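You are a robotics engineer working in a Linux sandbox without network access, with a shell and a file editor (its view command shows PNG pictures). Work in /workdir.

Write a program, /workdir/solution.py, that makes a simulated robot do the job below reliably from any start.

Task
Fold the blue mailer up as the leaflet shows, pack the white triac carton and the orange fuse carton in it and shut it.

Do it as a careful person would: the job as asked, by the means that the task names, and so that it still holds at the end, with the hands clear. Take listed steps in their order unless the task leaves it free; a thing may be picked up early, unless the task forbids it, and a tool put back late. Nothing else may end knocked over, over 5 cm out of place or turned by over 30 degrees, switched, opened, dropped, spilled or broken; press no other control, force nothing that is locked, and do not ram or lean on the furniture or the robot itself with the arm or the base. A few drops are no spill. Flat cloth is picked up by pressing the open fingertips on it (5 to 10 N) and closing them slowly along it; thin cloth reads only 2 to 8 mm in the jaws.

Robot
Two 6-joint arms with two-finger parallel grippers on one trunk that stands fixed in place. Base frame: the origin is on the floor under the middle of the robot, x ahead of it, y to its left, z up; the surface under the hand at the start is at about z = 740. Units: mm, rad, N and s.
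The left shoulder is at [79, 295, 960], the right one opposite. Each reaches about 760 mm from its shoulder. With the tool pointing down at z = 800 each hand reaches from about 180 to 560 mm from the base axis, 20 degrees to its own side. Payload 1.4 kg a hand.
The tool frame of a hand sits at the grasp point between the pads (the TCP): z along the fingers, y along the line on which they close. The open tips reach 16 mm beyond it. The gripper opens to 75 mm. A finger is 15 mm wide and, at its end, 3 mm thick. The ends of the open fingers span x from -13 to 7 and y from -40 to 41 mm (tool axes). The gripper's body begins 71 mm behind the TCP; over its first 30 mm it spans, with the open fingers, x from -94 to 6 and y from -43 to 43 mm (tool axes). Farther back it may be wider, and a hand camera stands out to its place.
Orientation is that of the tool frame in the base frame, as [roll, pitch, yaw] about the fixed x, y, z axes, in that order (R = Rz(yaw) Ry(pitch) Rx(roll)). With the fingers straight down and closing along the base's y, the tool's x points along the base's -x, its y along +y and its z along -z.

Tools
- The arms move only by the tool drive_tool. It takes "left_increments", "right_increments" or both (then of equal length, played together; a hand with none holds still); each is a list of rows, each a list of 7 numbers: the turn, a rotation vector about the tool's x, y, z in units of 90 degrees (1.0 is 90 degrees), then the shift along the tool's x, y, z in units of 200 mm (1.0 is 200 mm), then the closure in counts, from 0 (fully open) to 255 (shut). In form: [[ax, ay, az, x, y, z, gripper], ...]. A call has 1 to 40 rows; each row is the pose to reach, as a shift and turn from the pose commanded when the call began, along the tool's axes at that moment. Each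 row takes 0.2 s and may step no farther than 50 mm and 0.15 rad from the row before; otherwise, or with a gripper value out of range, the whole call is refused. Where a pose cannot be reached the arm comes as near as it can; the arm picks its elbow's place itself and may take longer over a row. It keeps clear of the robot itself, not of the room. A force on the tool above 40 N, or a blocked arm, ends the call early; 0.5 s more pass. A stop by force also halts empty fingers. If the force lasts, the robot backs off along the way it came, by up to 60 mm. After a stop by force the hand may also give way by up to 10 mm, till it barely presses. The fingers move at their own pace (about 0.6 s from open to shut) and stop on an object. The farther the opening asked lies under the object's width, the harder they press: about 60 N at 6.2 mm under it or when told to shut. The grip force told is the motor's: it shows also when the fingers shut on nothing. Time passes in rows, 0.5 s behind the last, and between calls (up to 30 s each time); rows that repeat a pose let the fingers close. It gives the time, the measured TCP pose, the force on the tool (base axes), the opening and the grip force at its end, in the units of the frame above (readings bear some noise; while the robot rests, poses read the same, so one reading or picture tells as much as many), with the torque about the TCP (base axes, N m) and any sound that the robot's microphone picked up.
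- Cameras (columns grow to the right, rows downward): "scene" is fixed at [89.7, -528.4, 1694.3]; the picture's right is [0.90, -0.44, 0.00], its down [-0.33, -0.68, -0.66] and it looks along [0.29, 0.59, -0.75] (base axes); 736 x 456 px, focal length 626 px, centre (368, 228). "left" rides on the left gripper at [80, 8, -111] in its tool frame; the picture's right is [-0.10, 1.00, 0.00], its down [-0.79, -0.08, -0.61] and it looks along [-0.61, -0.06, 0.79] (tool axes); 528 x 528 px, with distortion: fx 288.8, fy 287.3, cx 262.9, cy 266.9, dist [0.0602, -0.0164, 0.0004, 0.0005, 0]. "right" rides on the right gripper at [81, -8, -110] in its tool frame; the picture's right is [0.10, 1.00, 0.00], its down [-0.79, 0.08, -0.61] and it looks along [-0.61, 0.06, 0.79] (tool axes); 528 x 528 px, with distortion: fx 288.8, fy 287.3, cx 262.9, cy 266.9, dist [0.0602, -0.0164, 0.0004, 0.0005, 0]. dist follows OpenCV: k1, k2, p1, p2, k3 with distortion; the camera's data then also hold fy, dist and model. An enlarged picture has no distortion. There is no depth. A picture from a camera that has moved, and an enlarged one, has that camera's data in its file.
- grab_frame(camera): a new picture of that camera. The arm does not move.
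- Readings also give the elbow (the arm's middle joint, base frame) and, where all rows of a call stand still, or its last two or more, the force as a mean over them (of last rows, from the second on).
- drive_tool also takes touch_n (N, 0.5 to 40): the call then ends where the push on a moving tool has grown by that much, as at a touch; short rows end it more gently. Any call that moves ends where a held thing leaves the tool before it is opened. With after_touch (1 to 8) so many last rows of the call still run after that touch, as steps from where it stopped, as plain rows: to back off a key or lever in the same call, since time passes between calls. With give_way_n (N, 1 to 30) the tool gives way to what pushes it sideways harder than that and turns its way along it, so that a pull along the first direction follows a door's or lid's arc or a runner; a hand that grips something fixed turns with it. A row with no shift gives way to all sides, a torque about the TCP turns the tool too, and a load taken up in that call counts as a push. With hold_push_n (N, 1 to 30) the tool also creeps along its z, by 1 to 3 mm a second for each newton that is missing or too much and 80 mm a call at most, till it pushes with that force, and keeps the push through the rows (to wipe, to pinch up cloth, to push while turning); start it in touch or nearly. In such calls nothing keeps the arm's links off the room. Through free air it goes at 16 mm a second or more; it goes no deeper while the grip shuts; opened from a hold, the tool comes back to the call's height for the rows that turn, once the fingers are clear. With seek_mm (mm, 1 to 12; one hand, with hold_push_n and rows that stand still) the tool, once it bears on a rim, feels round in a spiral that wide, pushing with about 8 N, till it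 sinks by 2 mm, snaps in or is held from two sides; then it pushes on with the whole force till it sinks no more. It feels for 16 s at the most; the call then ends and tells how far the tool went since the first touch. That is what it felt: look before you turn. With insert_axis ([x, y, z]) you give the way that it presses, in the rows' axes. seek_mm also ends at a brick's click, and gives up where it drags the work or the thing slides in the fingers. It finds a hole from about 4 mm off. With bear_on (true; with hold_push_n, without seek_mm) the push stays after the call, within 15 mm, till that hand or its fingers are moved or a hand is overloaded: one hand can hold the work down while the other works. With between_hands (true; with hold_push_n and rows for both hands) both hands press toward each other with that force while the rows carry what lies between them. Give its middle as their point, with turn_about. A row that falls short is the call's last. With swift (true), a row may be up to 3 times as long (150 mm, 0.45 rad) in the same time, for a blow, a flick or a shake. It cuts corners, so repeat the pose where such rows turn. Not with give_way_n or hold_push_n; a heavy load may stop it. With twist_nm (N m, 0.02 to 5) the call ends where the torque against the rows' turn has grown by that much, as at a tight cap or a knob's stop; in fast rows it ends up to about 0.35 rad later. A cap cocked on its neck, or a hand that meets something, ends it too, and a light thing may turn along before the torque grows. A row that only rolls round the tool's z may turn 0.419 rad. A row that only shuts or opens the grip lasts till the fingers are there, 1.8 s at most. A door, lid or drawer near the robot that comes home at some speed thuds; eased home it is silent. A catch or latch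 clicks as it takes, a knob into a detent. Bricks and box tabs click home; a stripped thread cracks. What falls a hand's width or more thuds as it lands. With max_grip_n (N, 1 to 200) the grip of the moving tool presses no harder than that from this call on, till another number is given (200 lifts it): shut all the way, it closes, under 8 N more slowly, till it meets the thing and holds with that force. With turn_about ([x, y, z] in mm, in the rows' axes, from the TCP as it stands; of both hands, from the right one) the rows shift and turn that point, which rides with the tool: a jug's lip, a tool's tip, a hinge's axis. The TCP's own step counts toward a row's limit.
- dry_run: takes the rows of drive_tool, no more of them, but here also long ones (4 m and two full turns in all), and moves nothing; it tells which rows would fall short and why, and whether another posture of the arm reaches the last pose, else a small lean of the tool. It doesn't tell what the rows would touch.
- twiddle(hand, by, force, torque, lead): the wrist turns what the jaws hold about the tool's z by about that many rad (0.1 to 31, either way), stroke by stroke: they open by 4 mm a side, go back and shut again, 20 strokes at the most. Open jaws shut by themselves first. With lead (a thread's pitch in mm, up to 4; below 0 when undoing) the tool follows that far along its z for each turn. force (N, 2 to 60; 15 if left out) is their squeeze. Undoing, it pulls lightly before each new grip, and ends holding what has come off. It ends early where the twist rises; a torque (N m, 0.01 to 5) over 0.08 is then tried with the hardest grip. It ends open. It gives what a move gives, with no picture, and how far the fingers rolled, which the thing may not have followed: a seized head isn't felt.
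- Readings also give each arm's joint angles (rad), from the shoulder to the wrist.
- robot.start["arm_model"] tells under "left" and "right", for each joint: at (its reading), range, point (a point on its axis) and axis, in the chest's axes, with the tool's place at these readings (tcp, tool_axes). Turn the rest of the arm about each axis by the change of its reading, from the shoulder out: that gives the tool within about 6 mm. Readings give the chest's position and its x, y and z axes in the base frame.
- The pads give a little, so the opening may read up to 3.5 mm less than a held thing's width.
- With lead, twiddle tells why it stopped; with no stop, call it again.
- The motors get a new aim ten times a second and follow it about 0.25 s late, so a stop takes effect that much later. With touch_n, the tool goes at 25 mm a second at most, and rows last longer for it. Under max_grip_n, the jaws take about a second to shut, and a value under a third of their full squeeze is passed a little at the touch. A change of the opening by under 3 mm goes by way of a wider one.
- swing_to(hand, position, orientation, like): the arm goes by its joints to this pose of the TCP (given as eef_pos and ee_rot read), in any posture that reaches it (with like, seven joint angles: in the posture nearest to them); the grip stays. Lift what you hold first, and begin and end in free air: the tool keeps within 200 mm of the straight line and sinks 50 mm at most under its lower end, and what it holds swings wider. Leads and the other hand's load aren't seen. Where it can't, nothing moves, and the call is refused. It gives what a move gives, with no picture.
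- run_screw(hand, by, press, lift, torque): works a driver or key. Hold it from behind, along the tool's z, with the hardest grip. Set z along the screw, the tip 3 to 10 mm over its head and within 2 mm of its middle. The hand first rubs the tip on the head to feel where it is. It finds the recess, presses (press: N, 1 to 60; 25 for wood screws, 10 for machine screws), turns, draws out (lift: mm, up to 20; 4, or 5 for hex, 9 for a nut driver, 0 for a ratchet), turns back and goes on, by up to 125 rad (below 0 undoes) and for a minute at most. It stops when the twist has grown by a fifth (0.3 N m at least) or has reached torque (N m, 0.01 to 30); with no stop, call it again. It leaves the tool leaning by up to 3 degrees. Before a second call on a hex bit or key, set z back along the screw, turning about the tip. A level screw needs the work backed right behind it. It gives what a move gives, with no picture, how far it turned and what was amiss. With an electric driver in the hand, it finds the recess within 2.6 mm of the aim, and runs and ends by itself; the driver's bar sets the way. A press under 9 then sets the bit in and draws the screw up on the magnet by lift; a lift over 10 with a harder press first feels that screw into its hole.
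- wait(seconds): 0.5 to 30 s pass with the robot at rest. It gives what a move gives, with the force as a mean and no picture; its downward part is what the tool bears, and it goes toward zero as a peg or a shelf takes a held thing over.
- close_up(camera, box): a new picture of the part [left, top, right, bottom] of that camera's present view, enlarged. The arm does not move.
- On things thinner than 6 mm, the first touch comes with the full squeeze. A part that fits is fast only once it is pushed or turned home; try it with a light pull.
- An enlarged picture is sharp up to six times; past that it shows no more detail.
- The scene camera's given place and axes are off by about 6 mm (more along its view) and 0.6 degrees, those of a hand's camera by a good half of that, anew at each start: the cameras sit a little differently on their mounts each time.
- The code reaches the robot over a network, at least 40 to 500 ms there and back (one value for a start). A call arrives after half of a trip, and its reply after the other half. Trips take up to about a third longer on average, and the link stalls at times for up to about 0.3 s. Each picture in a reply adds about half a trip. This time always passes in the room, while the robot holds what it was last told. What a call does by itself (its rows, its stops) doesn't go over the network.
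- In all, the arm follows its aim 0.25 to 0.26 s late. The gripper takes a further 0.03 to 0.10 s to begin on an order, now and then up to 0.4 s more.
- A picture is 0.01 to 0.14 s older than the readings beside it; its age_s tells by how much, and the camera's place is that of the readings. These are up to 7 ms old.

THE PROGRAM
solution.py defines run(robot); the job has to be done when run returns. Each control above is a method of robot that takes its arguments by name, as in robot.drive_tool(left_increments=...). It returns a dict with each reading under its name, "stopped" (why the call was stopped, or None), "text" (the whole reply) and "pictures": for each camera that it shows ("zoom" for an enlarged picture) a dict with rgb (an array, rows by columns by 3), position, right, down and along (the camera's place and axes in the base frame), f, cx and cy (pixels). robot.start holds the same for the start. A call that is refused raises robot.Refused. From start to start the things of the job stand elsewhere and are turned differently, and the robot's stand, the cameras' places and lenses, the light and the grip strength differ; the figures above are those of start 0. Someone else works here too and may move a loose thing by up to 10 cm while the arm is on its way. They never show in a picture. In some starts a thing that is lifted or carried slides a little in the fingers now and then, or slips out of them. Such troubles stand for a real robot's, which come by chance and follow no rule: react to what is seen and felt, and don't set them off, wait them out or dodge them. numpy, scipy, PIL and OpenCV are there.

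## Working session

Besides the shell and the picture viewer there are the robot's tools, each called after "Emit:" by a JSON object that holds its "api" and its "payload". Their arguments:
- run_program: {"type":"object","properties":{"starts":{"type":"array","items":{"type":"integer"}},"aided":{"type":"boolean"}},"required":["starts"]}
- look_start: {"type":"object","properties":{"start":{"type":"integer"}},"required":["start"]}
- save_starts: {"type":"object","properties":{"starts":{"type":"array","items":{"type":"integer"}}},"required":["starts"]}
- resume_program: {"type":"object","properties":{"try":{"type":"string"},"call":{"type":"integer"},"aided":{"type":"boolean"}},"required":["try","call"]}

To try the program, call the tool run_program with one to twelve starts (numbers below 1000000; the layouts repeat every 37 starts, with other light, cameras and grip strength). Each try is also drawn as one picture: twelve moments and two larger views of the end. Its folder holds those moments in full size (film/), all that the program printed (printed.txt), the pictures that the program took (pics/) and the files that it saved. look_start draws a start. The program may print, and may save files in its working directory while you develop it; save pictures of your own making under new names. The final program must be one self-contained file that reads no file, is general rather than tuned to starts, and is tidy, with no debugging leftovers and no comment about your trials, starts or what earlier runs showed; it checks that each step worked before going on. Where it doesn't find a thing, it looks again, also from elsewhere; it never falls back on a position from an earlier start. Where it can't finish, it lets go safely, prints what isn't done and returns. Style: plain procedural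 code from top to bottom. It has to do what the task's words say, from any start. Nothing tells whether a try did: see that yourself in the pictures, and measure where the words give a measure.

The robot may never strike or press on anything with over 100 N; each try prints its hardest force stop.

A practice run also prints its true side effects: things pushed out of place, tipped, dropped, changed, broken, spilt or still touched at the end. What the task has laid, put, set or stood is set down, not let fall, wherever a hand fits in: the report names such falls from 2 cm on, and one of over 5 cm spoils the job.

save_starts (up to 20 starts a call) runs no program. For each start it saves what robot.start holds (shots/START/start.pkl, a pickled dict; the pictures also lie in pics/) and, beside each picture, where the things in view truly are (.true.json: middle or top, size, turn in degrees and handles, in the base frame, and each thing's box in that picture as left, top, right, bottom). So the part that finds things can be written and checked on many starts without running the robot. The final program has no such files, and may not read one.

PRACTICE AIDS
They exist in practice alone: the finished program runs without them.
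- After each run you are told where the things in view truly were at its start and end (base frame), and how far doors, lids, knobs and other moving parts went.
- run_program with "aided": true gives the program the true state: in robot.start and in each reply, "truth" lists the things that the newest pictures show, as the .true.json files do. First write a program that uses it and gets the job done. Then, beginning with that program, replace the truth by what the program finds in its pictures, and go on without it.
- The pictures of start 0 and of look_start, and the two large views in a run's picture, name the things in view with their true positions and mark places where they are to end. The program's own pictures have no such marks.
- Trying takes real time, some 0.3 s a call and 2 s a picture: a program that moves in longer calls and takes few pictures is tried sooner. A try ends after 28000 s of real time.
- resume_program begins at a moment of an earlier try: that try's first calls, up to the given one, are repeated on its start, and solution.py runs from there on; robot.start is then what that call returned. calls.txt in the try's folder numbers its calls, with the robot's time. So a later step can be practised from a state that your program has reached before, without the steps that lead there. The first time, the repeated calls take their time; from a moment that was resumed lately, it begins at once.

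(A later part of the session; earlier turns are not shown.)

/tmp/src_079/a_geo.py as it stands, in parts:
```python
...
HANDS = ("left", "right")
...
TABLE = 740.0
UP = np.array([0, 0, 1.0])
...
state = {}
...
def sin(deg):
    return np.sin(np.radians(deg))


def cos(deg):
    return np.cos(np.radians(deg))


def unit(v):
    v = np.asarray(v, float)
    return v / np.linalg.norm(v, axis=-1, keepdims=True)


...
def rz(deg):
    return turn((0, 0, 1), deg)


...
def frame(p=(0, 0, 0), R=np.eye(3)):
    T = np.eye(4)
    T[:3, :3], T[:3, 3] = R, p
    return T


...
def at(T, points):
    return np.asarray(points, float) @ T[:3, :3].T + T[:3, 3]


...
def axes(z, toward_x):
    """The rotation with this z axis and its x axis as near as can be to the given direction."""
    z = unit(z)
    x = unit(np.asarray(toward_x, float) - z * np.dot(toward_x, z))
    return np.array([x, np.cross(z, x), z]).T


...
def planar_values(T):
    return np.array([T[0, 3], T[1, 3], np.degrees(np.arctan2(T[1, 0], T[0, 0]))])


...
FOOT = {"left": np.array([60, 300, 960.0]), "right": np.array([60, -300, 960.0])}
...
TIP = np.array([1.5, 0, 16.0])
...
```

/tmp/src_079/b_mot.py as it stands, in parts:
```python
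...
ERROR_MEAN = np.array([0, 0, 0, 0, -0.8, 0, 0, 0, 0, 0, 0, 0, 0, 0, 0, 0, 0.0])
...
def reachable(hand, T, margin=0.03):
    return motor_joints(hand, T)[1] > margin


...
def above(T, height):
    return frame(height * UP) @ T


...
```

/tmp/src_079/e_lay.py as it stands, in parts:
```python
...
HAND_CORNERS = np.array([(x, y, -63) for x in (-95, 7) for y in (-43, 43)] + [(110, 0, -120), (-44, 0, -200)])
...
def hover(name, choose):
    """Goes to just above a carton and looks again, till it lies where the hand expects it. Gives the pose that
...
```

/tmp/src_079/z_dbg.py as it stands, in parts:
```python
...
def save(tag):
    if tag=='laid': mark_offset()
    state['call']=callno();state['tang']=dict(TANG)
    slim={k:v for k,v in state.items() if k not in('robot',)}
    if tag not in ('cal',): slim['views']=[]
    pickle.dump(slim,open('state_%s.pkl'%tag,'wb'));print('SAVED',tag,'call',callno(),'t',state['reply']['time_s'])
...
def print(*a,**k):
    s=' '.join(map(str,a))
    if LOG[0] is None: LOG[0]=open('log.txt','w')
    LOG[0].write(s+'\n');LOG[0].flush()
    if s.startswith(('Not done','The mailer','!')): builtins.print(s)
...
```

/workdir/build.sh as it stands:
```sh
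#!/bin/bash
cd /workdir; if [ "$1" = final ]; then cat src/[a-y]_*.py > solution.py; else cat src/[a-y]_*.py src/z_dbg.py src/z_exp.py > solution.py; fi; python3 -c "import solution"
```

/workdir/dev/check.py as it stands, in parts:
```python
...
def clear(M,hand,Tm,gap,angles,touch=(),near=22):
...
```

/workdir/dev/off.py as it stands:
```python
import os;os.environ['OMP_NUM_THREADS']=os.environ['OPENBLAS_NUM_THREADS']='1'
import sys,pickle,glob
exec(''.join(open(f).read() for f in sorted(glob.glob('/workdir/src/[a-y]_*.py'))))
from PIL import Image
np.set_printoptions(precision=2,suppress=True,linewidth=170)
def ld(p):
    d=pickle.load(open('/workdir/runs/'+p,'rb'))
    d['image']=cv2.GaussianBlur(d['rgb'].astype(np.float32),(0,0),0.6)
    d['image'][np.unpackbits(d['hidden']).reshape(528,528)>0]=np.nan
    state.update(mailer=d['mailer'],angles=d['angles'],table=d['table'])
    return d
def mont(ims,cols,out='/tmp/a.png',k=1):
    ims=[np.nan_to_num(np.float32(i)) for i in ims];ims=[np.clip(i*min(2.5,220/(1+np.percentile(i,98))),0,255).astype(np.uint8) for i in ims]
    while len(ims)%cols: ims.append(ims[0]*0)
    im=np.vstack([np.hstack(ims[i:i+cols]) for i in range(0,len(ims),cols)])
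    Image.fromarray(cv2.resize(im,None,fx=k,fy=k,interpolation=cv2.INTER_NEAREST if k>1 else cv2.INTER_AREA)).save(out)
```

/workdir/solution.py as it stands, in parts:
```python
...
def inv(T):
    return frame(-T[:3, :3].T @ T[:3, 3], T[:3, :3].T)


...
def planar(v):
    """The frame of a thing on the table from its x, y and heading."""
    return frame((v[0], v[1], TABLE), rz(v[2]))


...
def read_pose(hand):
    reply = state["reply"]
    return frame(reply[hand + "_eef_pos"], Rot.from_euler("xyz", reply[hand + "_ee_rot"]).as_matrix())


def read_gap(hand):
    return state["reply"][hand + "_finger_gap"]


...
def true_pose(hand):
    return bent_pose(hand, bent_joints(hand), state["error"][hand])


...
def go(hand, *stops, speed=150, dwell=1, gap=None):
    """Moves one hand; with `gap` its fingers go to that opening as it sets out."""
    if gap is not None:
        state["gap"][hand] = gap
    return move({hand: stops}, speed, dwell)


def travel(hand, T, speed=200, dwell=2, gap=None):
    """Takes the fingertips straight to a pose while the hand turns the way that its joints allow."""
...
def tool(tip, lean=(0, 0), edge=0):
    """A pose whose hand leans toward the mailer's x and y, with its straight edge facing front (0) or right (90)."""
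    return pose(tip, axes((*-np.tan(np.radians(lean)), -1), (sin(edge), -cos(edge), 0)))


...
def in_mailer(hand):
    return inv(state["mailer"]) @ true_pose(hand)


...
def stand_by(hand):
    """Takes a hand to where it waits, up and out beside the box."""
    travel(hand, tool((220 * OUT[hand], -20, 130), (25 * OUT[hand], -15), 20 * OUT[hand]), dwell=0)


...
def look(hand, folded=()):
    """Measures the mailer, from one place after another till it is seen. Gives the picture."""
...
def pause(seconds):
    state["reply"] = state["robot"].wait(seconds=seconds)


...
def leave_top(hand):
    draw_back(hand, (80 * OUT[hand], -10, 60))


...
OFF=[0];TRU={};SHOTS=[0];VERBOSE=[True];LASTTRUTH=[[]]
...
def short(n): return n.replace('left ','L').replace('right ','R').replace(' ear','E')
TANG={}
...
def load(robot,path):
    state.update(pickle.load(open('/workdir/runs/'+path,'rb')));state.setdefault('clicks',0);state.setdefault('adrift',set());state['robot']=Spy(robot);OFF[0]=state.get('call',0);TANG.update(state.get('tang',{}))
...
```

View /tmp/v.png

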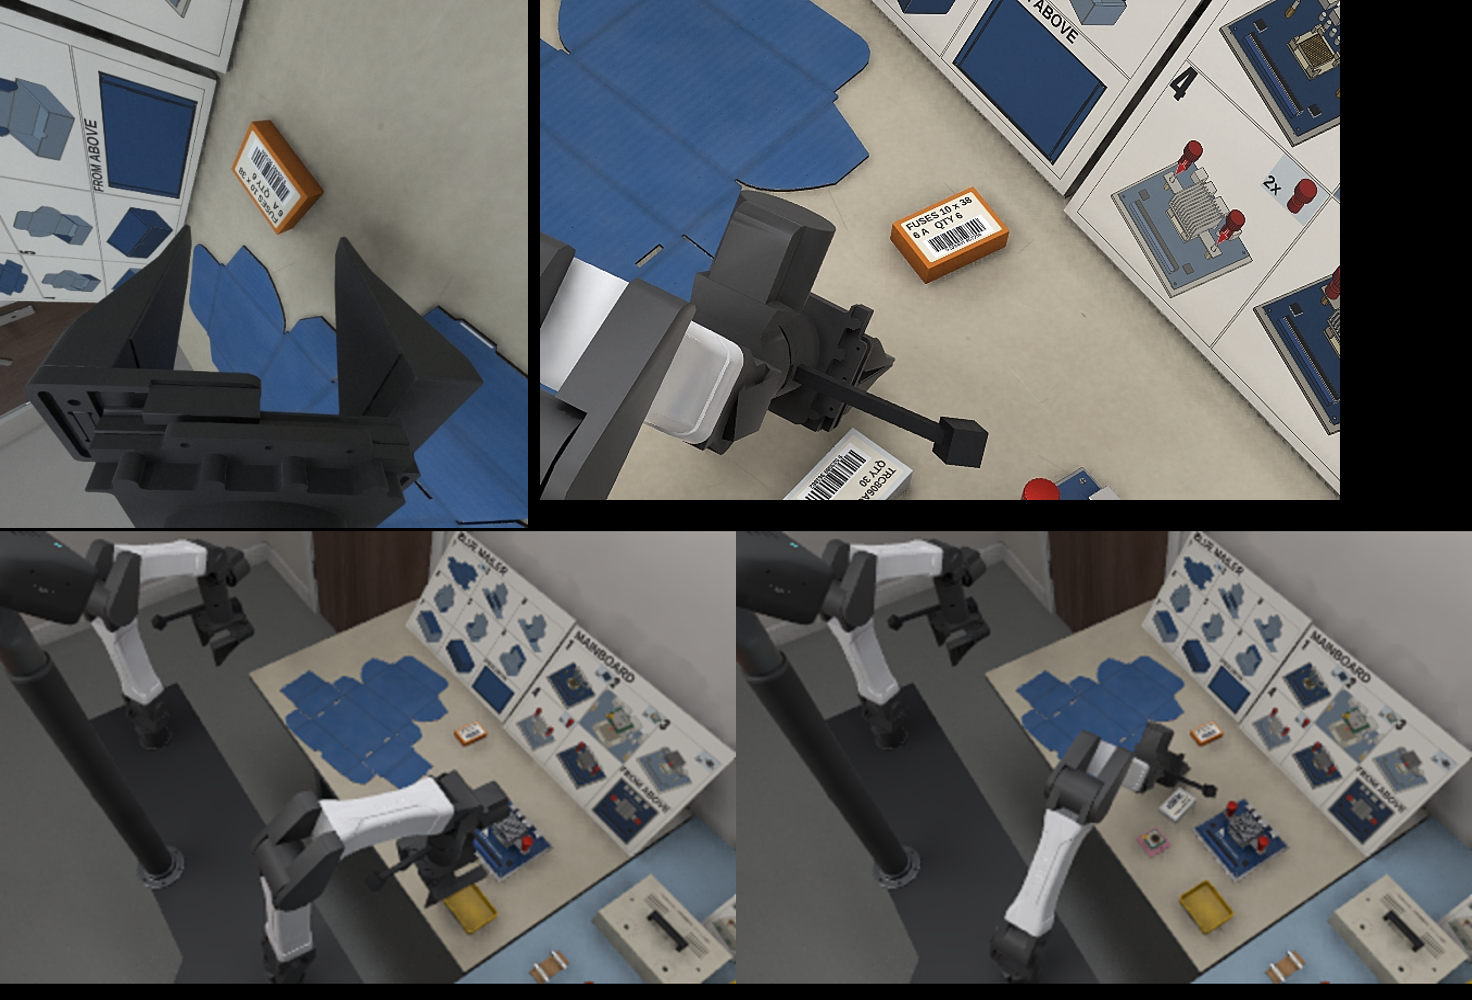

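```bash
cd /workdir && python3 - <<'EOF'
import numpy as np
def T(p): return {int(l.split()[0]):(float(l.split()[1]),l.split()[3]) for l in open(p)}
a=T('runs/079_start36/calls.txt');b=T('runs/080_start36/calls.txt')
for k in range(426,465):
    j=k-29
    print(k,j,a[k][1][:5],'%.1f %.1f'%(a[k][0]-a[k-1][0],b[j][0]-b[j-1][0]),end=' | ')
from PIL import Image
import glob
fs=sorted(glob.glob('runs/079_start36/pics/*_*.png'))[-6:]
print(fs)
W=Image.new('RGB',(1584,1056))
for i,f in enumerate(fs): W.paste(Image.open(f).convert('RGB'),(528*(i%3),528*(i//3)))
W.save('/tmp/v.png')
EOF
cat > /tmp/r.py <<'EOF'
exec(open('/workdir/dev/off.py').read())
state['error']={h:ERROR_MEAN.copy() for h in HANDS}
way=rz(24)@np.array([1,0,0.])
for roll in (0,45,-45,90,-90):
  out=[]
  for lean in range(20,80,5):
    R = axes(sin(lean) * way - cos(lean) * UP, np.cross(way, UP)) @ rz(roll)
    best=0
    for r in range(500,800,3):
        T=frame(np.array([60,-300,TABLE+19])+r*way-R@TIP,R)
        if reachable('right',above(T,25),0.06): best=r
    out.append('%d:%d(%d)'%(lean,best,at(T,HAND_CORNERS)[:,2].min()-TABLE))
  print(roll,'xz%.1f'%R[2,0],' '.join(out))
EOF
python3 /tmp/r.py; grep -h "pull_closer" runs/0[5-7]*/log.txt | grep -v SAVED | cut -c1-140 | tail -40
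```

```text
426 397 drive 1.8 1.9 | 427 398 wait 2.9 2.8 | 428 399 drive 2.6 2.7 | 429 400 drive 1.5 1.6 | 430 401 drive 1.3 1.5 | 431 402 drive 1.8 1.9 | 432 403 drive 1.7 1.8 | 433 404 drive 2.6 2.7 | 434 405 drive 2.3 2.3 | 435 406 drive 2.4 2.4 | 436 407 drive 2.7 2.7 | 437 408 drive 1.6 1.6 | 438 409 drive 1.5 1.5 | 439 410 drive 3.0 3.0 | 440 411 drive 1.9 1.9 | 441 412 drive 2.0 1.5 | 442 413 drive 1.7 1.6 | 443 414 drive 1.5 1.5 | 444 415 drive 1.5 1.4 | 445 416 drive 2.0 1.5 | 446 417 drive 2.0 1.5 | 447 418 drive 1.5 1.5 | 448 419 drive 1.4 1.4 | 449 420 drive 1.5 2.0 | 450 421 drive 1.3 1.3 | 451 422 drive 1.7 1.2 | 452 423 drive 3.4 2.9 | 453 424 drive 1.5 1.4 | 454 425 drive 1.6 1.4 | 455 426 drive 1.7 1.3 | 456 427 wait 5.8 5.9 | 457 428 drive 1.7 1.6 | 458 429 drive 2.0 2.1 | 459 430 drive 2.1 2.6 | 460 431 swing 1.0 1.7 | 461 432 drive 1.7 2.4 | 462 433 swing 1.1 0.4 | 463 434 drive 2.4 2.7 | 464 435 grab_ 0.4 1.3 | ['runs/079_start36/pics/402_right.png', 'runs/079_start36/pics/405_right.png', 'runs/079_start36/pics/434_right.png', 'runs/079_start36/pics/463_left.png', 'runs/079_start36/pics/474_right.png', 'runs/079_start36/pics/518_left.png']
0 xz0.0 20:605(78) 25:629(72) 30:650(65) 35:668(59) 40:686(51) 45:704(44) 50:719(36) 55:731(29) 60:743(21) 65:752(13) 70:755(5) 75:758(-2)
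45 xz-0.7 20:575(81) 25:599(76) 30:620(70) 35:641(64) 40:662(57) 45:683(50) 50:698(43) 55:716(34) 60:728(20) 65:740(6) 70:749(-6) 75:758(-19)
-45 xz0.7 20:0(59) 25:0(48) 30:0(38) 35:0(27) 40:0(16) 45:0(5) 50:0(-5) 55:0(-16) 60:0(-26) 65:0(-37) 70:0(-46) 75:0(-55)
90 xz-1.0 20:563(91) 25:587(88) 30:608(82) 35:632(68) 40:653(53) 45:671(38) 50:692(23) 55:710(8) 60:725(-6) 65:737(-21) 70:749(-36) 75:755(-50)
-90 xz1.0 20:0(60) 25:0(49) 30:0(39) 35:0(28) 40:0(17) 45:0(6) 50:0(-4) 55:0(-14) 60:0(-25) 65:0(-35) 70:0(-44) 75:0(-53)
pull_closer:1049 #43 r [239  81  47] off [ 0  0 -2] F [0 0 0] g0.0/40 
pull_closer:1071 #41 r [222 136  32] off [0 2 1] F [0 0 0] g0.0/39 
pull_closer:1072 #42 r [264  56  18] off [-1  4 -1] F [ 0 -1 -3] g0.0/39 orange[569, -136, 749, 92, 0]
pull_closer:1073 #43 r [265  52  46] off [ 1  0 -3] F [0 0 1] g0.0/39 
pull_closer:1080 #41 r [283 249  34] off [-1  0  3] F [0 0 0] g0.0/43 
pull_closer:1081 #42 r [239  83  19] off [1 1 0] F [ 0 -1 -4] g0.0/42 white[572, -169, 749, -69, 0]
pull_closer:1082 #43 r [240  81  47] off [ 2 -1 -2] F [0 1 0] g0.0/42 
pull_closer:1080 #41 r [220 136  31] off [-2  1  0] F [0 0 0] g0.0/35 
pull_closer:1081 #42 r [260  57  19] off [-1  4  0] F [ 0 -1 -4] g0.0/35 orange[569, -134, 749, 92, 0]
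pull_closer:1082 #43 r [263  49  42] off [ 1 -4 -7] F [-1 -1  2] g0.0/35 orange[567, -135, 749, 93, 0]
pull_closer:1080 #375 r [286 346  34] off [-2  2  3] F [0 0 0] g0.0/45 
pull_closer:1081 #376 r [320 194  18] off [ 0  1 -1] F [ 0 -1 -4] g0.0/45 orange[553, -160, 749, -168, 0]
pull_closer:1082 #377 r [322 191  48] off [ 2 -2 -1] F [ 0  1 -1] g0.0/44 orange[550, -160, 749, -167, 0]
pull_closer:1080 #41 r [283 247  33] off [ 0 -1  2] F [0 0 0] g0.0/42 
pull_closer:1081 #42 r [239  81  18] off [ 1  0 -1] F [ 0  0 -4] g0.0/42 white[572, -168, 749, -69, 0]
pull_closer:1082 #43 r [239  80  48] off [ 1 -1 -1] F [ 0  0 -1] g0.0/43 
pull_closer:1110 #41 r [220 136  32] off [-2  2  1] F [ 0  0 -1] g0.0/39 
pull_closer:1111 #42 r [263  46  18] off [-2  3 -1] F [ 0 -1 -3] g0.0/40 orange[562, -141, 749, 92, 0]
pull_closer:1112 #43 r [264  42  46] off [ 0  0 -3] F [0 0 0] g0.0/39 
pull_closer:1112 #436 r [148 139  91] off [-22  44  60] F [ 1 -1 -6] g0.0/41 blue[393, 148, 745, -78, 4] lid=-3 Rwing=-4 white[393, 186, 755
pull_closer:1113 #437 r [196  46   1] off [ 11 -19 -18] F [-1  1 -2] g0.0/41 blue[380, 204, 741, -106, 0] Rwing=-1 white[408, 237, 752, 164,
pull_closer:1114 #438 r [185  64  47] off [ 0 -2 -2] F [0 0 0] g0.0/41 lid=1
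pull_closer:1112 #450 r [170  93  32] off [ 0 -1  1] F [ 0  1 -1] g0.0/39 
pull_closer:1113 #451 r [185  64  17] off [ 0 -1 -2] F [ 0 -1 -3] g0.0/38 orange[502, -30, 749, 32, 0]
pull_closer:1114 #452 r [187  64  47] off [ 2 -1 -2] F [0 0 0] g0.0/38 
pull_closer:1112 #464 r [185  70  31] off [ 0 -2  0] F [0 0 1] g0.0/38 
pull_closer:1113 #465 r [200  44  17] off [-2 -2 -2] F [ 0  0 -4] g0.0/38 orange[482, -46, 749, 32, 0]
pull_closer:1114 #466 r [202  44  47] off [ 0 -2 -2] F [0 0 0] g0.0/37 
pull_closer:1127 #46 r [332 112  35] off [-2  1  4] F [ 0  1 -1] g0.0/41 
pull_closer:1128 #47 r [309 -41  18] off [ 1  1 -1] F [ 0 -1 -4] g0.0/41 white[525, -57, 749, 179, 0]
pull_closer:1129 #48 r [310 -42  47] off [ 2  0 -2] F [0 0 0] g0.0/41 
pull_closer:1127 #49 r [139 275  32] off [0 1 1] F [ 0 -1  1] g0.0/44 
pull_closer:1128 #50 r [374 183  20] off [-8  2  1] F [ 2 -2 -2] g0.0/44 white[518, -321, 749, -179, 0]
pull_closer:1129 #51 r [380 182  48] off [-1  0 -1] F [1 0 1] g0.0/44 
pull_closer:1127 #63 r [253 360  33] off [0 1 2] F [ 0 -1  1] g0.0/44 
pull_closer:1128 #64 r [277 203  19] off [0 2 0] F [ 0 -1 -4] g0.0/44 orange[570, -247, 749, 92, 0]
pull_closer:1129 #65 r [279 200  47] off [ 2 -1 -2] F [0 0 0] g0.0/45 orange[567, -247, 749, 93, 0]
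pull_closer:1127 #46 r [283 249  34] off [0 1 3] F [0 0 0] g0.0/40 
pull_closer:1128 #47 r [240  80  17] off [ 1 -1 -2] F [ 0 -1 -4] g0.0/39 white[570, -170, 749, -69, 0]
pull_closer:1129 #48 r [241  79  48] off [ 2 -2 -1] F [0 0 0] g0.0/40 
```

View /tmp/v.png

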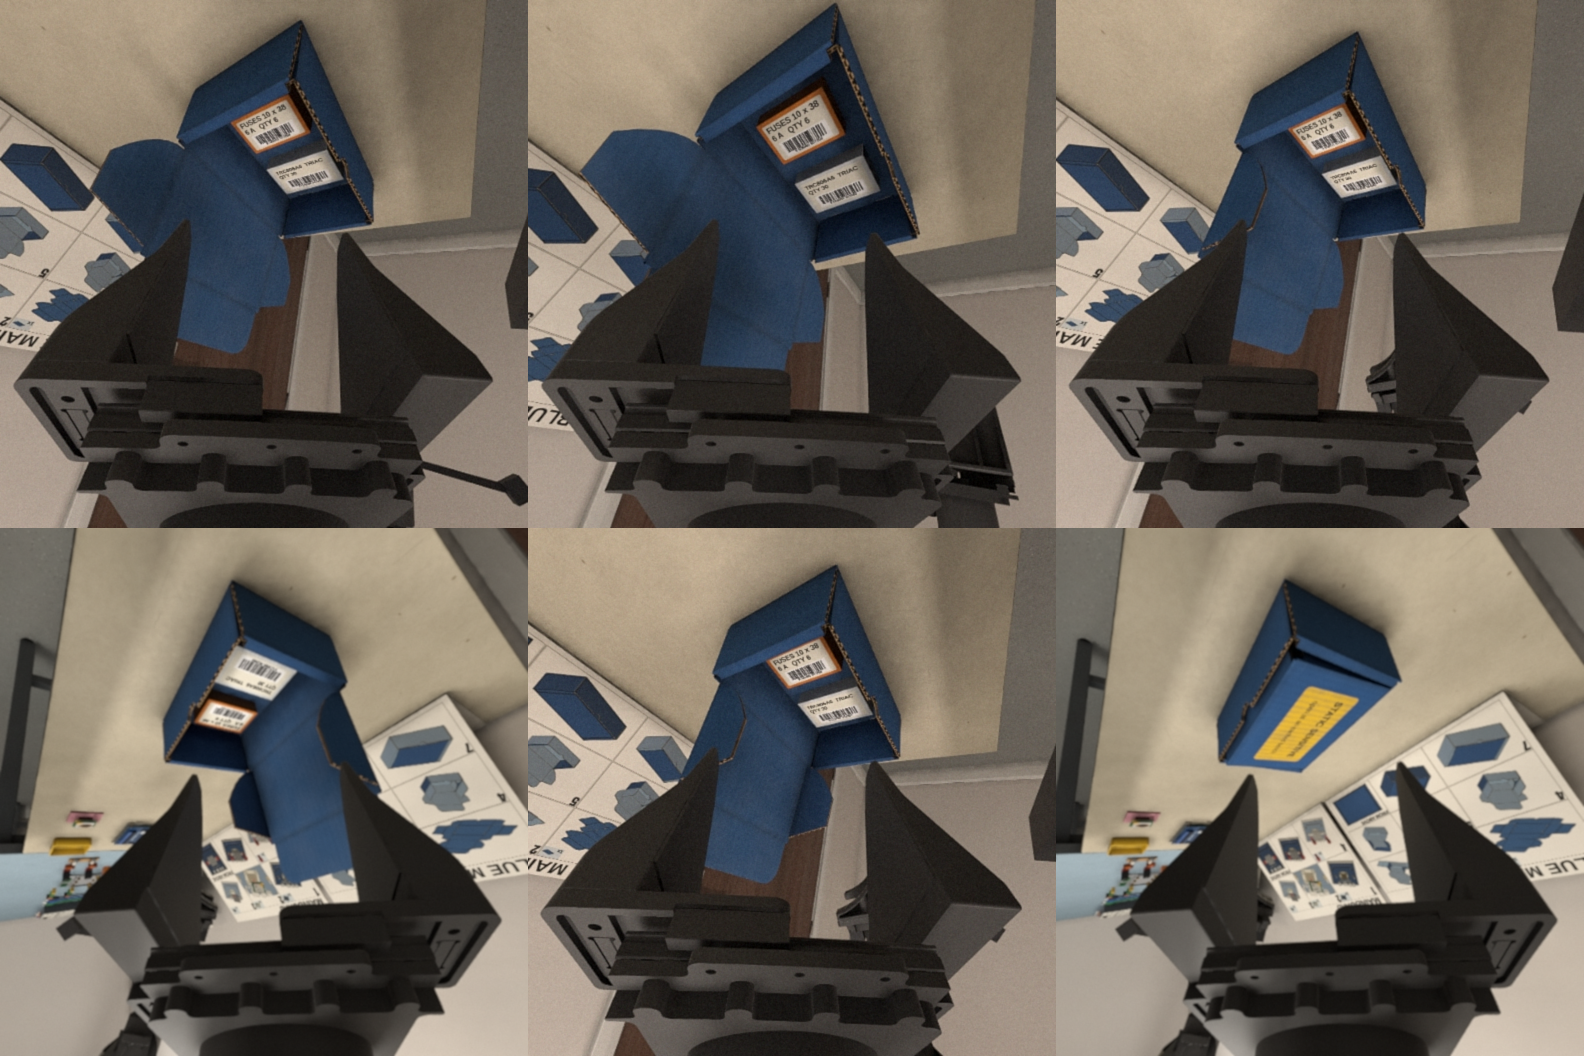

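```bash
cd /workdir && ls runs/080_start36/state*; grep -h "MEASURE.*'lid'" runs/07[0-8]*/log.txt | sed "s/.*'lid': \([0-9-]*\).*/\1/" | sort -n | uniq -c | tr '\n' ';'; echo; grep -h "^shut_lid" runs/07[48]*/log.txt | grep -E "g(59|60)" | awk '{print $1}' | sort | uniq -c; sed -n '/^def pause/,/^$/p;/^def press_down/,/^$/p;/^def draw_back/,/^$/p;/^def withdraw/,/^$/p' solution.py
cat > src/z_exp.py <<'EOF'
def adopt(robot,path):
    load(robot,path);state['reply']=robot.start;OFF[0]=0
    for h in HANDS:
        state['command'][h]=read_pose(h);state['aim'][h]=true_pose(h);state['force'][h]=np.zeros(3);state['gap'][h]=read_gap(h)
    state['adrift']=set(HANDS)
def show(tag):
    for cam in ('scene','left','right'): state['robot'].grab_frame(camera=cam)
    M=planar(TANG['blue mailer'][[0,1,3]])
    print('!',tag,{short(k):(np.round(at(inv(M),v[:3])).tolist(),np.round(v[3:]).tolist()) if 'carton' in k else np.round(v,1).tolist() for k,v in TANG.items() if 'ear' not in k})
def press_again():
    T = tool((0, -42, 62), (-20, -10), -20)
    travel("left", above(T, 50), gap=40)
    go("left", above(T, 20), (T, (0, 0, -4)), speed=40)
    go("left", (T, (0, 0, -10)), speed=40)
    pause(3);show('pressed')
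    go("left", T, above(T,60),speed=60)
def lid_exp(robot):
    adopt(robot,'080_start36/state_wingleft.pkl');TANG.clear();print('!',robot.start['text'][:900])
    show('start')
    state['mailer']=state['offset']@planar(TANG['blue mailer'][[0,1,3]])
    print('! tips',[at(in_mailer(h),TIP) for h in HANDS])
    state['gap']['right']=0
    leave_top('right');stand_by('right');show('left top')
    state['angles'].update({'flap':90,'left wing':90,'right wing':90})
    look('left',{'lid':90});print('! lid',state['angles']['lid']);show('looked')
    press_again();look('left',{'lid':90});print('! lid',state['angles']['lid']);show('end')
def run(robot):
    lid_exp(robot)
EOF
./build.sh
```

```text
runs/080_start36/state_box.pkl
runs/080_start36/state_earsleft.pkl
runs/080_start36/state_earsright.pkl
runs/080_start36/state_front.pkl
runs/080_start36/state_laid.pkl
runs/080_start36/state_packed.pkl
runs/080_start36/state_walls.pkl
runs/080_start36/state_wingleft.pkl
runs/080_start36/state_wingright.pkl
      1 53;      1 55;      2 88;      2 100;      7 101;      4 102;      9 103;      9 104;      4 105;      2 106;      2 107;      1 108;      1 113;      1 114;      1 121;
     11 shut_lid:1948
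     33 shut_lid:1950
     11 shut_lid:1952
     11 shut_lid:1953
     12 shut_lid:1981
     36 shut_lid:1983
     12 shut_lid:1985
     12 shut_lid:1986
def pause(seconds):
    state["reply"] = state["robot"].wait(seconds=seconds)

def press_down(hand, T, force, *way_in):
    go(hand, *way_in, gap=0)
    while not go(hand, (T, (0, 0, -2)), (T, (0, 0, -force)), speed=40) and force > 10:
        force -= 5

def draw_back(hand, *shifts):
    T = state["aim"][hand]
    go(hand, above(T, 2), *(shifted(T, shift) for shift in shifts))

def withdraw(hand):
    """Opens the fingers after a miss and draws them back."""
    go(hand, state["aim"][hand], gap=40, dwell=3)
    go(hand, backed_off(state["aim"][hand], 50))
    return False
```

Emit:
{"api": "resume_program", "payload": {"try": "079_start36", "call": 458, "aided": true}}

```text
start 36: the program ran to its end; ended at 1073 s after 30 calls; force stops 1, the hardest at 40 N; side effects: none; picture: runs/081_start36/film.png
truly, at the start (base frame, mm): blue mailer middle [358.0, 70.0, 741.0], turned -92.0 degrees; white triac carton middle [273.0, -193.0, 749.0], turned -74.0 degrees; blue mailer inside top [362.0, 69.0, 743.0], turned -92.0 degrees; orange fuse carton middle [462.0, -218.0, 749.0], turned -87.0 degrees; blue mailer front wall middle [271.0, 73.0, 741.0], turned to 0.0 degrees (shut 90.0, open 0.0); scrap tray middle [285.0, -505.0, 751.0], turned -90.0 degrees; blue mailer left front ear middle [276.0, 187.0, 741.0], turned to -0.0 degrees (shut 90.0, open 0.0); blue mailer right front ear middle [268.0, -42.0, 741.0], turned to -0.0 degrees (shut 90.0, open 0.0); blue mailer left outer wall middle [362.0, 193.0, 741.0], turned to -0.0 degrees (shut 90.0, open 0.0); red thumb nut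 middle [453.0, -470.0, 790.0], turned -90.0 degrees; blue mailer right outer wall middle [353.0, -54.0, 741.0], turned to -0.0 degrees (shut 90.0, open 0.0); scorched processor middle [285.0, -325.0, 757.0], turned -90.0 degrees; chip stand middle [285.0, -325.0, 747.0], turned -90.0 degrees; blue mailer left wall top middle [363.0, 227.0, 741.0], turned to 0.0 degrees (shut 90.0, open 0.0); blue mailer back wall middle [445.0, 67.0, 741.0], turned to -0.0 degrees (shut 90.0, open 0.0); finned cooler middle [453.0, -420.0, 780.0], turned -90.0 degrees
truly, at the end (base frame, mm): blue mailer left wall top middle [359.0, 217.0, 803.0], turned to 80.7 degrees (shut 90.0, open 0.0); blue mailer right wall top middle [368.0, 37.0, 802.0], turned to 94.1 degrees (shut 90.0, open 0.0); blue mailer left outer wall middle [358.0, 221.0, 772.0], turned to 89.6 degrees (shut 90.0, open 0.0); blue mailer left front ear middle [326.0, 216.0, 772.0], turned to 89.5 degrees (shut 90.0, open 0.0); blue mailer right outer wall middle [368.0, 34.0, 772.0], turned to 89.6 degrees (shut 90.0, open 0.0); blue mailer right front ear middle [334.0, 36.0, 772.0], turned to 89.5 degrees (shut 90.0, open 0.0); blue mailer left inner wall middle [359.0, 214.0, 774.0], turned to 98.5 degrees (shut 90.0, open 0.0); blue mailer left lid wing middle [360.0, 209.0, 778.0], turned to 91.1 degrees (shut 90.0, open 0.0); blue mailer right inner wall middle [367.0, 41.0, 772.0], turned to 85.2 degrees (shut 90.0, open 0.0); blue mailer right lid wing middle [368.0, 46.0, 778.0], turned to 92.1 degrees (shut 90.0, open 0.0); blue mailer lid middle [364.0, 127.0, 800.0], turned to 91.7 degrees (shut 90.0, open 0.0); blue mailer tuck flap middle [309.0, 125.0, 771.0], turned to 87.7 degrees (shut 90.0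, open 0.0); blue mailer front wall middle [305.0, 124.0, 772.0], turned to 86.8 degrees (shut 90.0, open 0.0); blue mailer back wall middle [419.0, 130.0, 772.0], turned to 90.7 degrees (shut 90.0, open 0.0); scorched processor middle [285.0, -325.0, 757.0], turned -90.0 degrees; chip stand middle [285.0, -325.0, 747.0], turned -90.0 degrees
truly, parts that move: blue mailer front wall turns from 90 (shut) to 0 (open) degrees: 0 at the start, 0 to 145.6 on the way, 86.8 at the end; blue mailer left front ear turns from 90 (shut) to 0 (open) degrees: -0 at the start, -25.7 to 154.5 on the way, 89.5 at the end; blue mailer right front ear turns from 90 (shut) to 0 (open) degrees: -0 at the start, -17.5 to 152.4 on the way, 89.5 at the end; blue mailer left outer wall turns from 90 (shut) to 0 (open) degrees: -0 at the start, -0 to 90.4 on the way, 89.6 at the end; blue mailer right outer wall turns from 90 (shut) to 0 (open) degrees: -0 at the start, -0 to 90.4 on the way, 89.6 at the end; blue mailer left wall top turns from 90 (shut) to 0 (open) degrees: 0 at the start, 0 to 99 on the way, 80.7 at the end; blue mailer back wall turns from 90 (shut) to 0 (open) degrees: -0 at the start, -0 to 148 on the way, 90.7 at the end; blue mailer left back ear turns from 90 (shut) to 0 (open) degrees: 0 at the start, -27.8 to 152.8 on the way, 89.5 at the end
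_finger_force: 0.1
left_joint angles: [0.504, -0.094, 0.0, 2.381, 0.387, 1.127, -1.002]
left_elbow: [55.9, 302.0, 1223.0]
right_eef_pos: [366.1, 43.4, 821.9]
right_ee_rot: [2.48, 0.075, 3.03]
right_ft_force: [0.6, 0.1, 1.5]
right_moment: [0.01, -0.07, -0.01]
right_finger_gap: 0.0
right_finger_force: 45.2
right_joint angles: [0.628, 0.607, 0.0, 1.873, 0.134, 1.145, 0.831]
right_elbow: [197.9, -200.0, 1177.1]
left joints allow a turn about the tool's z of: [1.047, -3.316]
chest position: [0.1, -0.1, 959.9]
chest axes: [[1.0, 0.0, 0.0], [0.0, 1.0, 0.0], [0.0, 0.0, 1.0]]
stops so far: 1, the hardest at 40 N
! start {'blue mailer': [364.0, 130.0, 741.0, -87.0, 0.0], 'back': 90.7, 'front': 86.9, 'Lwing': 91.1, 'Ltop': 80.7, 'lid': 85.0, 'Rinner': 85.2, 'Rwing': 112.2, 'Router': 89.5, 'Rtop': 94.1, 'flap': 93.5, 'orange fuse carton': ([38.0, 3.0, 12.0], [-176.0, 0.0]), 'white triac carton': ([-33.0, 1.0, 12.0], [-176.0, 0.0]), 'Louter': 89.6, 'Linner': 98.5}
! tips [array([ 11.4, -55.4, 128.1]), array([82.6, -0.7, 63.2])]
! left top {'blue mailer': [363.0, 127.0, 741.0, -87.0, 0.0], 'back': 90.7, 'front': 86.9, 'Lwing': 91.1, 'Ltop': 80.7, 'lid': 83.9, 'Rinner': 85.2, 'Rwing': 92.2, 'Router': 89.6, 'Rtop': 94.1, 'flap': 94.3, 'orange fuse carton': ([37.0, 3.0, 12.0], [-177.0, 0.0]), 'white triac carton': ([-34.0, 1.0, 12.0], [-177.0, 0.0]), 'Louter': 89.6, 'Linner': 98.5}
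! lid 104.95799705663754
! looked {'blue mailer': [363.0, 127.0, 741.0, -87.0, 0.0], 'back': 90.7, 'front': 86.9, 'Lwing': 91.1, 'Ltop': 80.7, 'lid': 83.9, 'Rinner': 85.2, 'Rwing': 92.2, 'Router': 89.6, 'Rtop': 94.1, 'flap': 94.3, 'orange fuse carton': ([37.0, 3.0, 12.0], [-177.0, 0.0]), 'white triac carton': ([-34.0, 1.0, 12.0], [-177.0, 0.0]), 'Louter': 89.6, 'Linner': 98.5}
! pressed {'blue mailer': [363.0, 127.0, 741.0, -87.0, 0.0], 'back': 90.7, 'front': 86.9, 'Lwing': 91.1, 'Ltop': 80.7, 'lid': 91.8, 'Rinner': 85.2, 'Rwing': 92.1, 'Router': 89.6, 'Rtop': 94.1, 'flap': 87.7, 'orange fuse carton': ([37.0, 3.0, 12.0], [-177.0, 0.0]), 'white triac carton': ([-34.0, 2.0, 12.0], [-177.0, 0.0]), 'Louter': 89.6, 'Linner': 98.5}
! lid 94.52313114657032
! end {'blue mailer': [363.0, 127.0, 741.0, -87.0, 0.0], 'back': 90.7, 'front': 86.8, 'Lwing': 91.1, 'Ltop': 80.7, 'lid': 91.7, 'Rinner': 85.2, 'Rwing': 92.1, 'Router': 89.6, 'Rtop': 94.1, 'flap': 87.7, 'orange fuse carton': ([37.0, 3.0, 12.0], [-177.0, 0.0]), 'white triac carton': ([-34.0, 2.0, 12.0], [-177.0, 0.0]), 'Louter': 89.6, 'Linner': 98.5}
```

```bash
cd /workdir && grep "press_again" runs/081_start36/log.txt | cut -c1-150; cat > src/z_exp.py <<'EOF'
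def carton_now(name):
    state['robot'].grab_frame(camera='scene');return TANG[[k for k in TANG if k.startswith(name)][0]]
def run(robot):
    load(robot,'080_start34/state_pull.pkl');state['reply']=robot.start;name='orange'
    T=hover(name,pulling_pose);carton=state['cartons'][name];c0=carton_now(name);print('! est',planar_values(carton),'true',c0)
    off=carton[:3,3]-(c0[0],c0[1],TABLE)
    for lean,roll,force,gap in ((48,0,4,0),(48,0,8,0),(48,0,2,0),(53,45,4,0),(48,20,4,0),(48,-15,4,0),(48,0,4,14)):
        c=carton_now(name);p=np.array([c[0],c[1],TABLE])+off
        ahead=unit((p-FOOT['right'])*(1,1,0))
        R=axes(sin(lean)*ahead-cos(lean)*UP,np.cross(ahead,UP))@rz(roll)
        T=frame(p+19*UP-9*ahead-R@TIP,R)
        if gap: T=frame(p+19*UP-27*ahead-R@(TIP+(0,gap/2*np.sign(R[2,1]),0)),R)
        if not reachable('right',above(T,12)): print('! unreachable',lean,roll);continue
        shift=-ahead*(8 if gap else 18);press=-force*UP;pull=press+1.2*state['mailer'][:3,:3].T@unit(shift);U=frame(shift)@T
        go('right',above(T,12),gap=gap,dwell=3)
        go('right',(T,press),speed=50,dwell=3);a=at(true_pose('right'),TIP)
        go('right',(T,pull),(U,pull),(U,press),speed=50,dwell=3);b=at(true_pose('right'),TIP)
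        d=carton_now(name)-c
        print('!',lean,roll,force,gap,'tip',a-p,'moved',b-a,'carton moved',d)
        go('right',above(U,25))
        if np.linalg.norm(d[:2])>5:
            go('right',above(U,12));go('right',(U,press),speed=50,dwell=2)
            push=press-1.2*state['mailer'][:3,:3].T@unit(shift);go('right',(U,push),(T,push),(T,press),speed=50,dwell=3);go('right',above(T,15))
EOF
./build.sh
```

```text
press_again:2152 #17 l [  1 -46 111] off [ 1 -4 -1] F [-1  0  2] g40.0/0 
press_again:2153 #18 l [  0 -45  67] off [ 0 -3  5] F [ 2  1 -7] g39.8/0 lid=92 flap=88
press_again:2154 #19 l [ -1 -45  66] off [-1 -3  4] F [  2   1 -13] g39.4/0 
press_again:2156 #24 l [  1 -42 123] off [1 0 1] F [0 0 0] g40.0/0 
```

Emit:
{"api": "resume_program", "payload": {"try": "080_start34", "call": 62, "aided": true}}

```text
start 34: the program ran to its end; ended at 190 s after 40 calls; force stops 0; side effects: none; picture: runs/082_start34/film.png
truly, at the start (base frame, mm): blue mailer middle [486.0, 173.0, 741.0], turned -78.0 degrees; white triac carton middle [441.0, -87.0, 749.0], turned 144.0 degrees; blue mailer inside top [490.0, 174.0, 743.0], turned -78.0 degrees; orange fuse carton middle [711.0, -6.0, 749.0], turned -4.0 degrees; blue mailer left front ear middle [378.0, 268.0, 741.0], turned to -0.0 degrees (shut 90.0, open 0.0); blue mailer front wall middle [401.0, 155.0, 741.0], turned to 0.0 degrees (shut 90.0, open 0.0); blue mailer left outer wall middle [460.0, 294.0, 741.0], turned to -0.0 degrees (shut 90.0, open 0.0); blue mailer left wall top middle [453.0, 327.0, 741.0], turned to 0.0 degrees (shut 90.0, open 0.0); blue mailer right front ear middle [426.0, 43.0, 741.0], turned to -0.0 degrees (shut 90.0, open 0.0); blue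 mailer left inner wall middle [446.0, 360.0, 741.0], turned to 0.0 degrees (shut 90.0, open 0.0); scrap tray middle [435.0, -355.0, 751.0], turned -90.0 degrees; blue mailer right outer wall middle [512.0, 52.0, 741.0], turned to -0.0 degrees (shut 90.0, open 0.0); cartridge fuse middle [469.0, -530.0, 751.0], turned -90.0 degrees; blue mailer left back ear middle [546.0, 303.0, 741.0], turned to 0.0 degrees (shut 90.0, open 0.0); blue mailer back wall middle [571.0, 191.0, 741.0], turned to -0.0 degrees (shut 90.0, open 0.0); fuse rest middle [490.0, -530.0, 745.0], turned -90.0 degrees
truly, at the end (base frame, mm): blue mailer middle [486.0, 173.0, 741.0], turned -78.0 degrees; white triac carton middle [530.0, -131.0, 749.0], turned -164.0 degrees; blue mailer inside top [490.0, 174.0, 743.0], turned -78.0 degrees; orange fuse carton middle [711.0, -6.0, 749.0], turned -4.0 degrees; blue mailer right back ear middle [594.0, 78.0, 741.0], turned to 0.0 degrees (shut 90.0, open 0.0); blue mailer right lid wing middle [677.0, 107.0, 741.0], turned to 0.0 degrees (shut 90.0, open 0.0); blue mailer right inner wall middle [526.0, -14.0, 741.0], turned to 0.0 degrees (shut 90.0, open 0.0); blue mailer right wall top middle [519.0, 18.0, 741.0], turned to 0.0 degrees (shut 90.0, open 0.0); blue mailer right outer wall middle [512.0, 52.0, 741.0], turned to -0.0 degrees (shut 90.0, open 0.0); red thumb nut middle [603.0, -220.0, 790.0], turned -90.0 degrees; blue mailer back wall middle [571.0, 191.0, 741.0], turned to -0.0 degrees (shut 90.0, open 0.0); blue mailer lid middle [655.0, 209.0, 741.0], turned to -0.0 degrees (shut 90.0, open 0.0); blue mailer right front ear middle [426.0, 43.0, 741.0], turned to -0.0 degrees (shut 90.0, open 0.0); finned cooler middle [603.0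, -270.0, 780.0], turned -90.0 degrees; mainboard middle [595.0, -270.0, 760.0], turned -90.0 degrees; blue mailer left front ear middle [378.0, 268.0, 741.0], turned to -0.0 degrees (shut 90.0, open 0.0)
truly, parts that move: blue mailer left front ear turns from 90 (shut) to 0 (open) degrees: -0 at the start, -0 to -0 on the way, -0 at the end; blue mailer front wall turns from 90 (shut) to 0 (open) degrees: 0 at the start, 0 to 0 on the way, 0 at the end; blue mailer left outer wall turns from 90 (shut) to 0 (open) degrees: -0 at the start, -0 to -0 on the way, -0 at the end; blue mailer left wall top turns from 90 (shut) to 0 (open) degrees: 0 at the start, 0 to 0 on the way, 0 at the end; blue mailer right front ear turns from 90 (shut) to 0 (open) degrees: -0 at the start, -0 to -0 on the way, -0 at the end; blue mailer left inner wall turns from 90 (shut) to 0 (open) degrees: 0 at the start, 0 to 0 on the way, 0 at the end; blue mailer right outer wall turns from 90 (shut) to 0 (open) degrees: -0 at the start, -0 to -0 on the way, -0 at the end; blue mailer left back ear turns from 90 (shut) to 0 (open) degrees: 0 at the start, 0 to 0 on the way, 0 at the end
! est [713.5  -4.   -3.8] true [711.  -6. 749.  -4.   0.]
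! 48 0 4 0 tip [-10.   -4.4  17.3] moved [-13.9  -7.6  -0.1] carton moved [0. 0. 0. 0. 0.]
! 48 0 8 0 tip [-10.3  -4.2  15.2] moved [-11.8  -6.6   0.2] carton moved [0. 0. 0. 0. 0.]
! 48 0 2 0 tip [-6.4 -1.5 18.3] moved [-15.7  -9.3   0.1] carton moved [0. 0. 0. 0. 0.]
! 53 45 4 0 tip [-7.9 -2.7 19.6] moved [-13.7  -7.5   0.1] carton moved [0. 0. 0. 0. 0.]
! unreachable 48 20
! 48 -15 4 0 tip [-10.4  -2.7  18.7] moved [-13.8  -7.1   0.1] carton moved [0. 0. 0. 0. 0.]
! 48 0 4 14 tip [-26.3  -9.4  22.9] moved [-4.7 -3.4 -0.1] carton moved [0. 0. 0. 0. 0.]
```

```bash
cd /workdir && python3 - <<'EOF'
import re,glob,numpy as np
seen=set()
for f in sorted(glob.glob('runs/0[5-7]*/log.txt')):
    L=open(f).read().split('\n');pos={}
    for l in L:
        m=dict((a,eval(b)) for a,b in re.findall(r'(white|orange)(\[[^\]]*\])',l))
        if l.startswith('pull_closer') and m:
            for n,v in m.items():
                if n in pos:
                    r=int(np.hypot(pos[n][0]-60,pos[n][1]+300));d=int(np.hypot(v[0]-pos[n][0],v[1]-pos[n][1]))
                    if d>10 and (r,n) not in seen: seen.add((r,n));print(f[5:17],n,pos[n][:2],'r',r,'moved',d)
        pos.update(m)
EOF
python3 - <<'EOF'
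s=open('/workdir/src/z_exp.py').read()
s=s.replace("for lean,roll,force,gap in ((48,0,4,0),(48,0,8,0),(48,0,2,0),(53,45,4,0),(48,20,4,0),(48,-15,4,0),(48,0,4,14)):","roll,force=0,4\n    for lean,o,gap in ((46,15,0),(44,20,0),(42,24,0),(40,28,0),(38,32,0),(37,29,20),(48,32,19),(55,32,17)):")
s=s.replace("-9*ahead-R@TIP","-o*ahead-R@TIP").replace("-27*ahead","-o*ahead").replace("(8 if gap else 18)","(10 if gap else 34-o if o<30 else 5)").replace("print('!',lean,roll,force,gap","print('!',lean,o,gap").replace("above(T,12)): print","above(T,12),0.0): print").replace(">5:",">2.5:")
open('/workdir/src/z_exp.py','w').write(s)
EOF
./build.sh
```

```text
059_start17/ white [737, -190] r 685 moved 167
060_start9/l orange [618, -65] r 605 moved 86
072_start52/ orange [700, -131] r 661 moved 149
074_start90/ white [409, 177] r 591 moved 18
074_start90/ white [393, 186] r 589 moved 53
074_start90/ orange [523, -14] r 544 moved 26
074_start90/ orange [502, -30] r 517 moved 25
078_start22/ white [669, -34] r 664 moved 145
078_start25/ white [678, -139] r 638 moved 242
078_start25/ orange [720, -274] r 660 moved 152
```

Emit:
{"api": "resume_program", "payload": {"try": "080_start34", "call": 62, "aided": true}}

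```text
start 34: the program ran to its end; ended at 175 s after 34 calls; force stops 1, the hardest at 40 N; side effects: none; picture: runs/083_start34/film.png
truly, at the start (base frame, mm): blue mailer middle [486.0, 173.0, 741.0], turned -78.0 degrees; white triac carton middle [441.0, -87.0, 749.0], turned 144.0 degrees; blue mailer inside top [490.0, 174.0, 743.0], turned -78.0 degrees; orange fuse carton middle [711.0, -6.0, 749.0], turned -4.0 degrees; blue mailer left front ear middle [378.0, 268.0, 741.0], turned to -0.0 degrees (shut 90.0, open 0.0); blue mailer front wall middle [401.0, 155.0, 741.0], turned to 0.0 degrees (shut 90.0, open 0.0); blue mailer left outer wall middle [460.0, 294.0, 741.0], turned to -0.0 degrees (shut 90.0, open 0.0); blue mailer left wall top middle [453.0, 327.0, 741.0], turned to 0.0 degrees (shut 90.0, open 0.0); blue mailer right front ear middle [426.0, 43.0, 741.0], turned to -0.0 degrees (shut 90.0, open 0.0); blue mailer left inner wall middle [446.0, 360.0, 741.0], turned to 0.0 degrees (shut 90.0, open 0.0); scrap tray middle [435.0, -355.0, 751.0], turned -90.0 degrees; blue mailer right outer wall middle [512.0, 52.0, 741.0], turned to -0.0 degrees (shut 90.0, open 0.0); cartridge fuse middle [469.0, -530.0, 751.0], turned -90.0 degrees; blue mailer left back ear middle [546.0, 303.0, 741.0], turned to 0.0 degrees (shut 90.0, open 0.0); blue mailer back wall middle [571.0, 191.0, 741.0], turned to -0.0 degrees (shut 90.0, open 0.0); fuse rest middle [490.0, -530.0, 745.0], turned -90.0 degrees
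truly, at the end (base frame, mm): blue mailer middle [486.0, 173.0, 741.0], turned -78.0 degrees; white triac carton middle [530.0, -131.0, 749.0], turned -164.0 degrees; blue mailer inside top [490.0, 174.0, 743.0], turned -78.0 degrees; orange fuse carton middle [726.0, -3.0, 749.0], turned 4.0 degrees; blue mailer right back ear middle [594.0, 78.0, 741.0], turned to 0.0 degrees (shut 90.0, open 0.0); blue mailer right lid wing middle [677.0, 107.0, 741.0], turned to 0.0 degrees (shut 90.0, open 0.0); blue mailer right inner wall middle [526.0, -14.0, 741.0], turned to 0.0 degrees (shut 90.0, open 0.0); blue mailer right wall top middle [519.0, 18.0, 741.0], turned to 0.0 degrees (shut 90.0, open 0.0); blue mailer right outer wall middle [512.0, 52.0, 741.0], turned to -0.0 degrees (shut 90.0, open 0.0); red thumb nut middle [603.0, -220.0, 790.0], turned -90.0 degrees; blue mailer lid middle [655.0, 209.0, 741.0], turned to -0.0 degrees (shut 90.0, open 0.0); blue mailer back wall middle [571.0, 191.0, 741.0], turned to -0.0 degrees (shut 90.0, open 0.0); finned cooler middle [603.0, -270.0, 780.0], turned -90.0 degrees; blue mailer right front ear middle [426.0, 43.0, 741.0], turned to -0.0 degrees (shut 90.0, open 0.0); mainboard middle [595.0, -270.0, 760.0], turned -90.0 degrees; blue mailer tuck flap middle [735.0, 226.0, 741.0], turned to -0.0 degrees (shut 90.0, open 0.0)
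truly, parts that move: blue mailer left front ear turns from 90 (shut) to 0 (open) degrees: -0 at the start, -0 to -0 on the way, -0 at the end; blue mailer front wall turns from 90 (shut) to 0 (open) degrees: 0 at the start, 0 to 0 on the way, 0 at the end; blue mailer left outer wall turns from 90 (shut) to 0 (open) degrees: -0 at the start, -0 to -0 on the way, -0 at the end; blue mailer left wall top turns from 90 (shut) to 0 (open) degrees: 0 at the start, 0 to 0 on the way, 0 at the end; blue mailer right front ear turns from 90 (shut) to 0 (open) degrees: -0 at the start, -0 to -0 on the way, -0 at the end; blue mailer left inner wall turns from 90 (shut) to 0 (open) degrees: 0 at the start, 0 to 0 on the way, 0 at the end; blue mailer right outer wall turns from 90 (shut) to 0 (open) degrees: -0 at the start, -0 to -0 on the way, -0 at the end; blue mailer left back ear turns from 90 (shut) to 0 (open) degrees: 0 at the start, 0 to 0 on the way, 0 at the end
! est [713.1  -4.2  -3.9] true [711.  -6. 749.  -4.   0.]
! 46 15 0 tip [-17.9  -5.6  17.2] moved [-13.   -7.5  -0. ] carton moved [3. 1. 0. 0. 0.]
! unreachable 44 0
! unreachable 42 0
! unreachable 40 0
! unreachable 38 0
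! unreachable 37 0
! 48 32 19 tip [-33.8 -15.1   9.1] moved [-7.1 -4.1 -0.4] carton moved [-8. -4.  0.  1.  0.]
! 55 32 17 tip [-39.3 -18.2   6.8] moved [-4.  -1.1  0.6] carton moved [1. 0. 0. 1. 0.]
```

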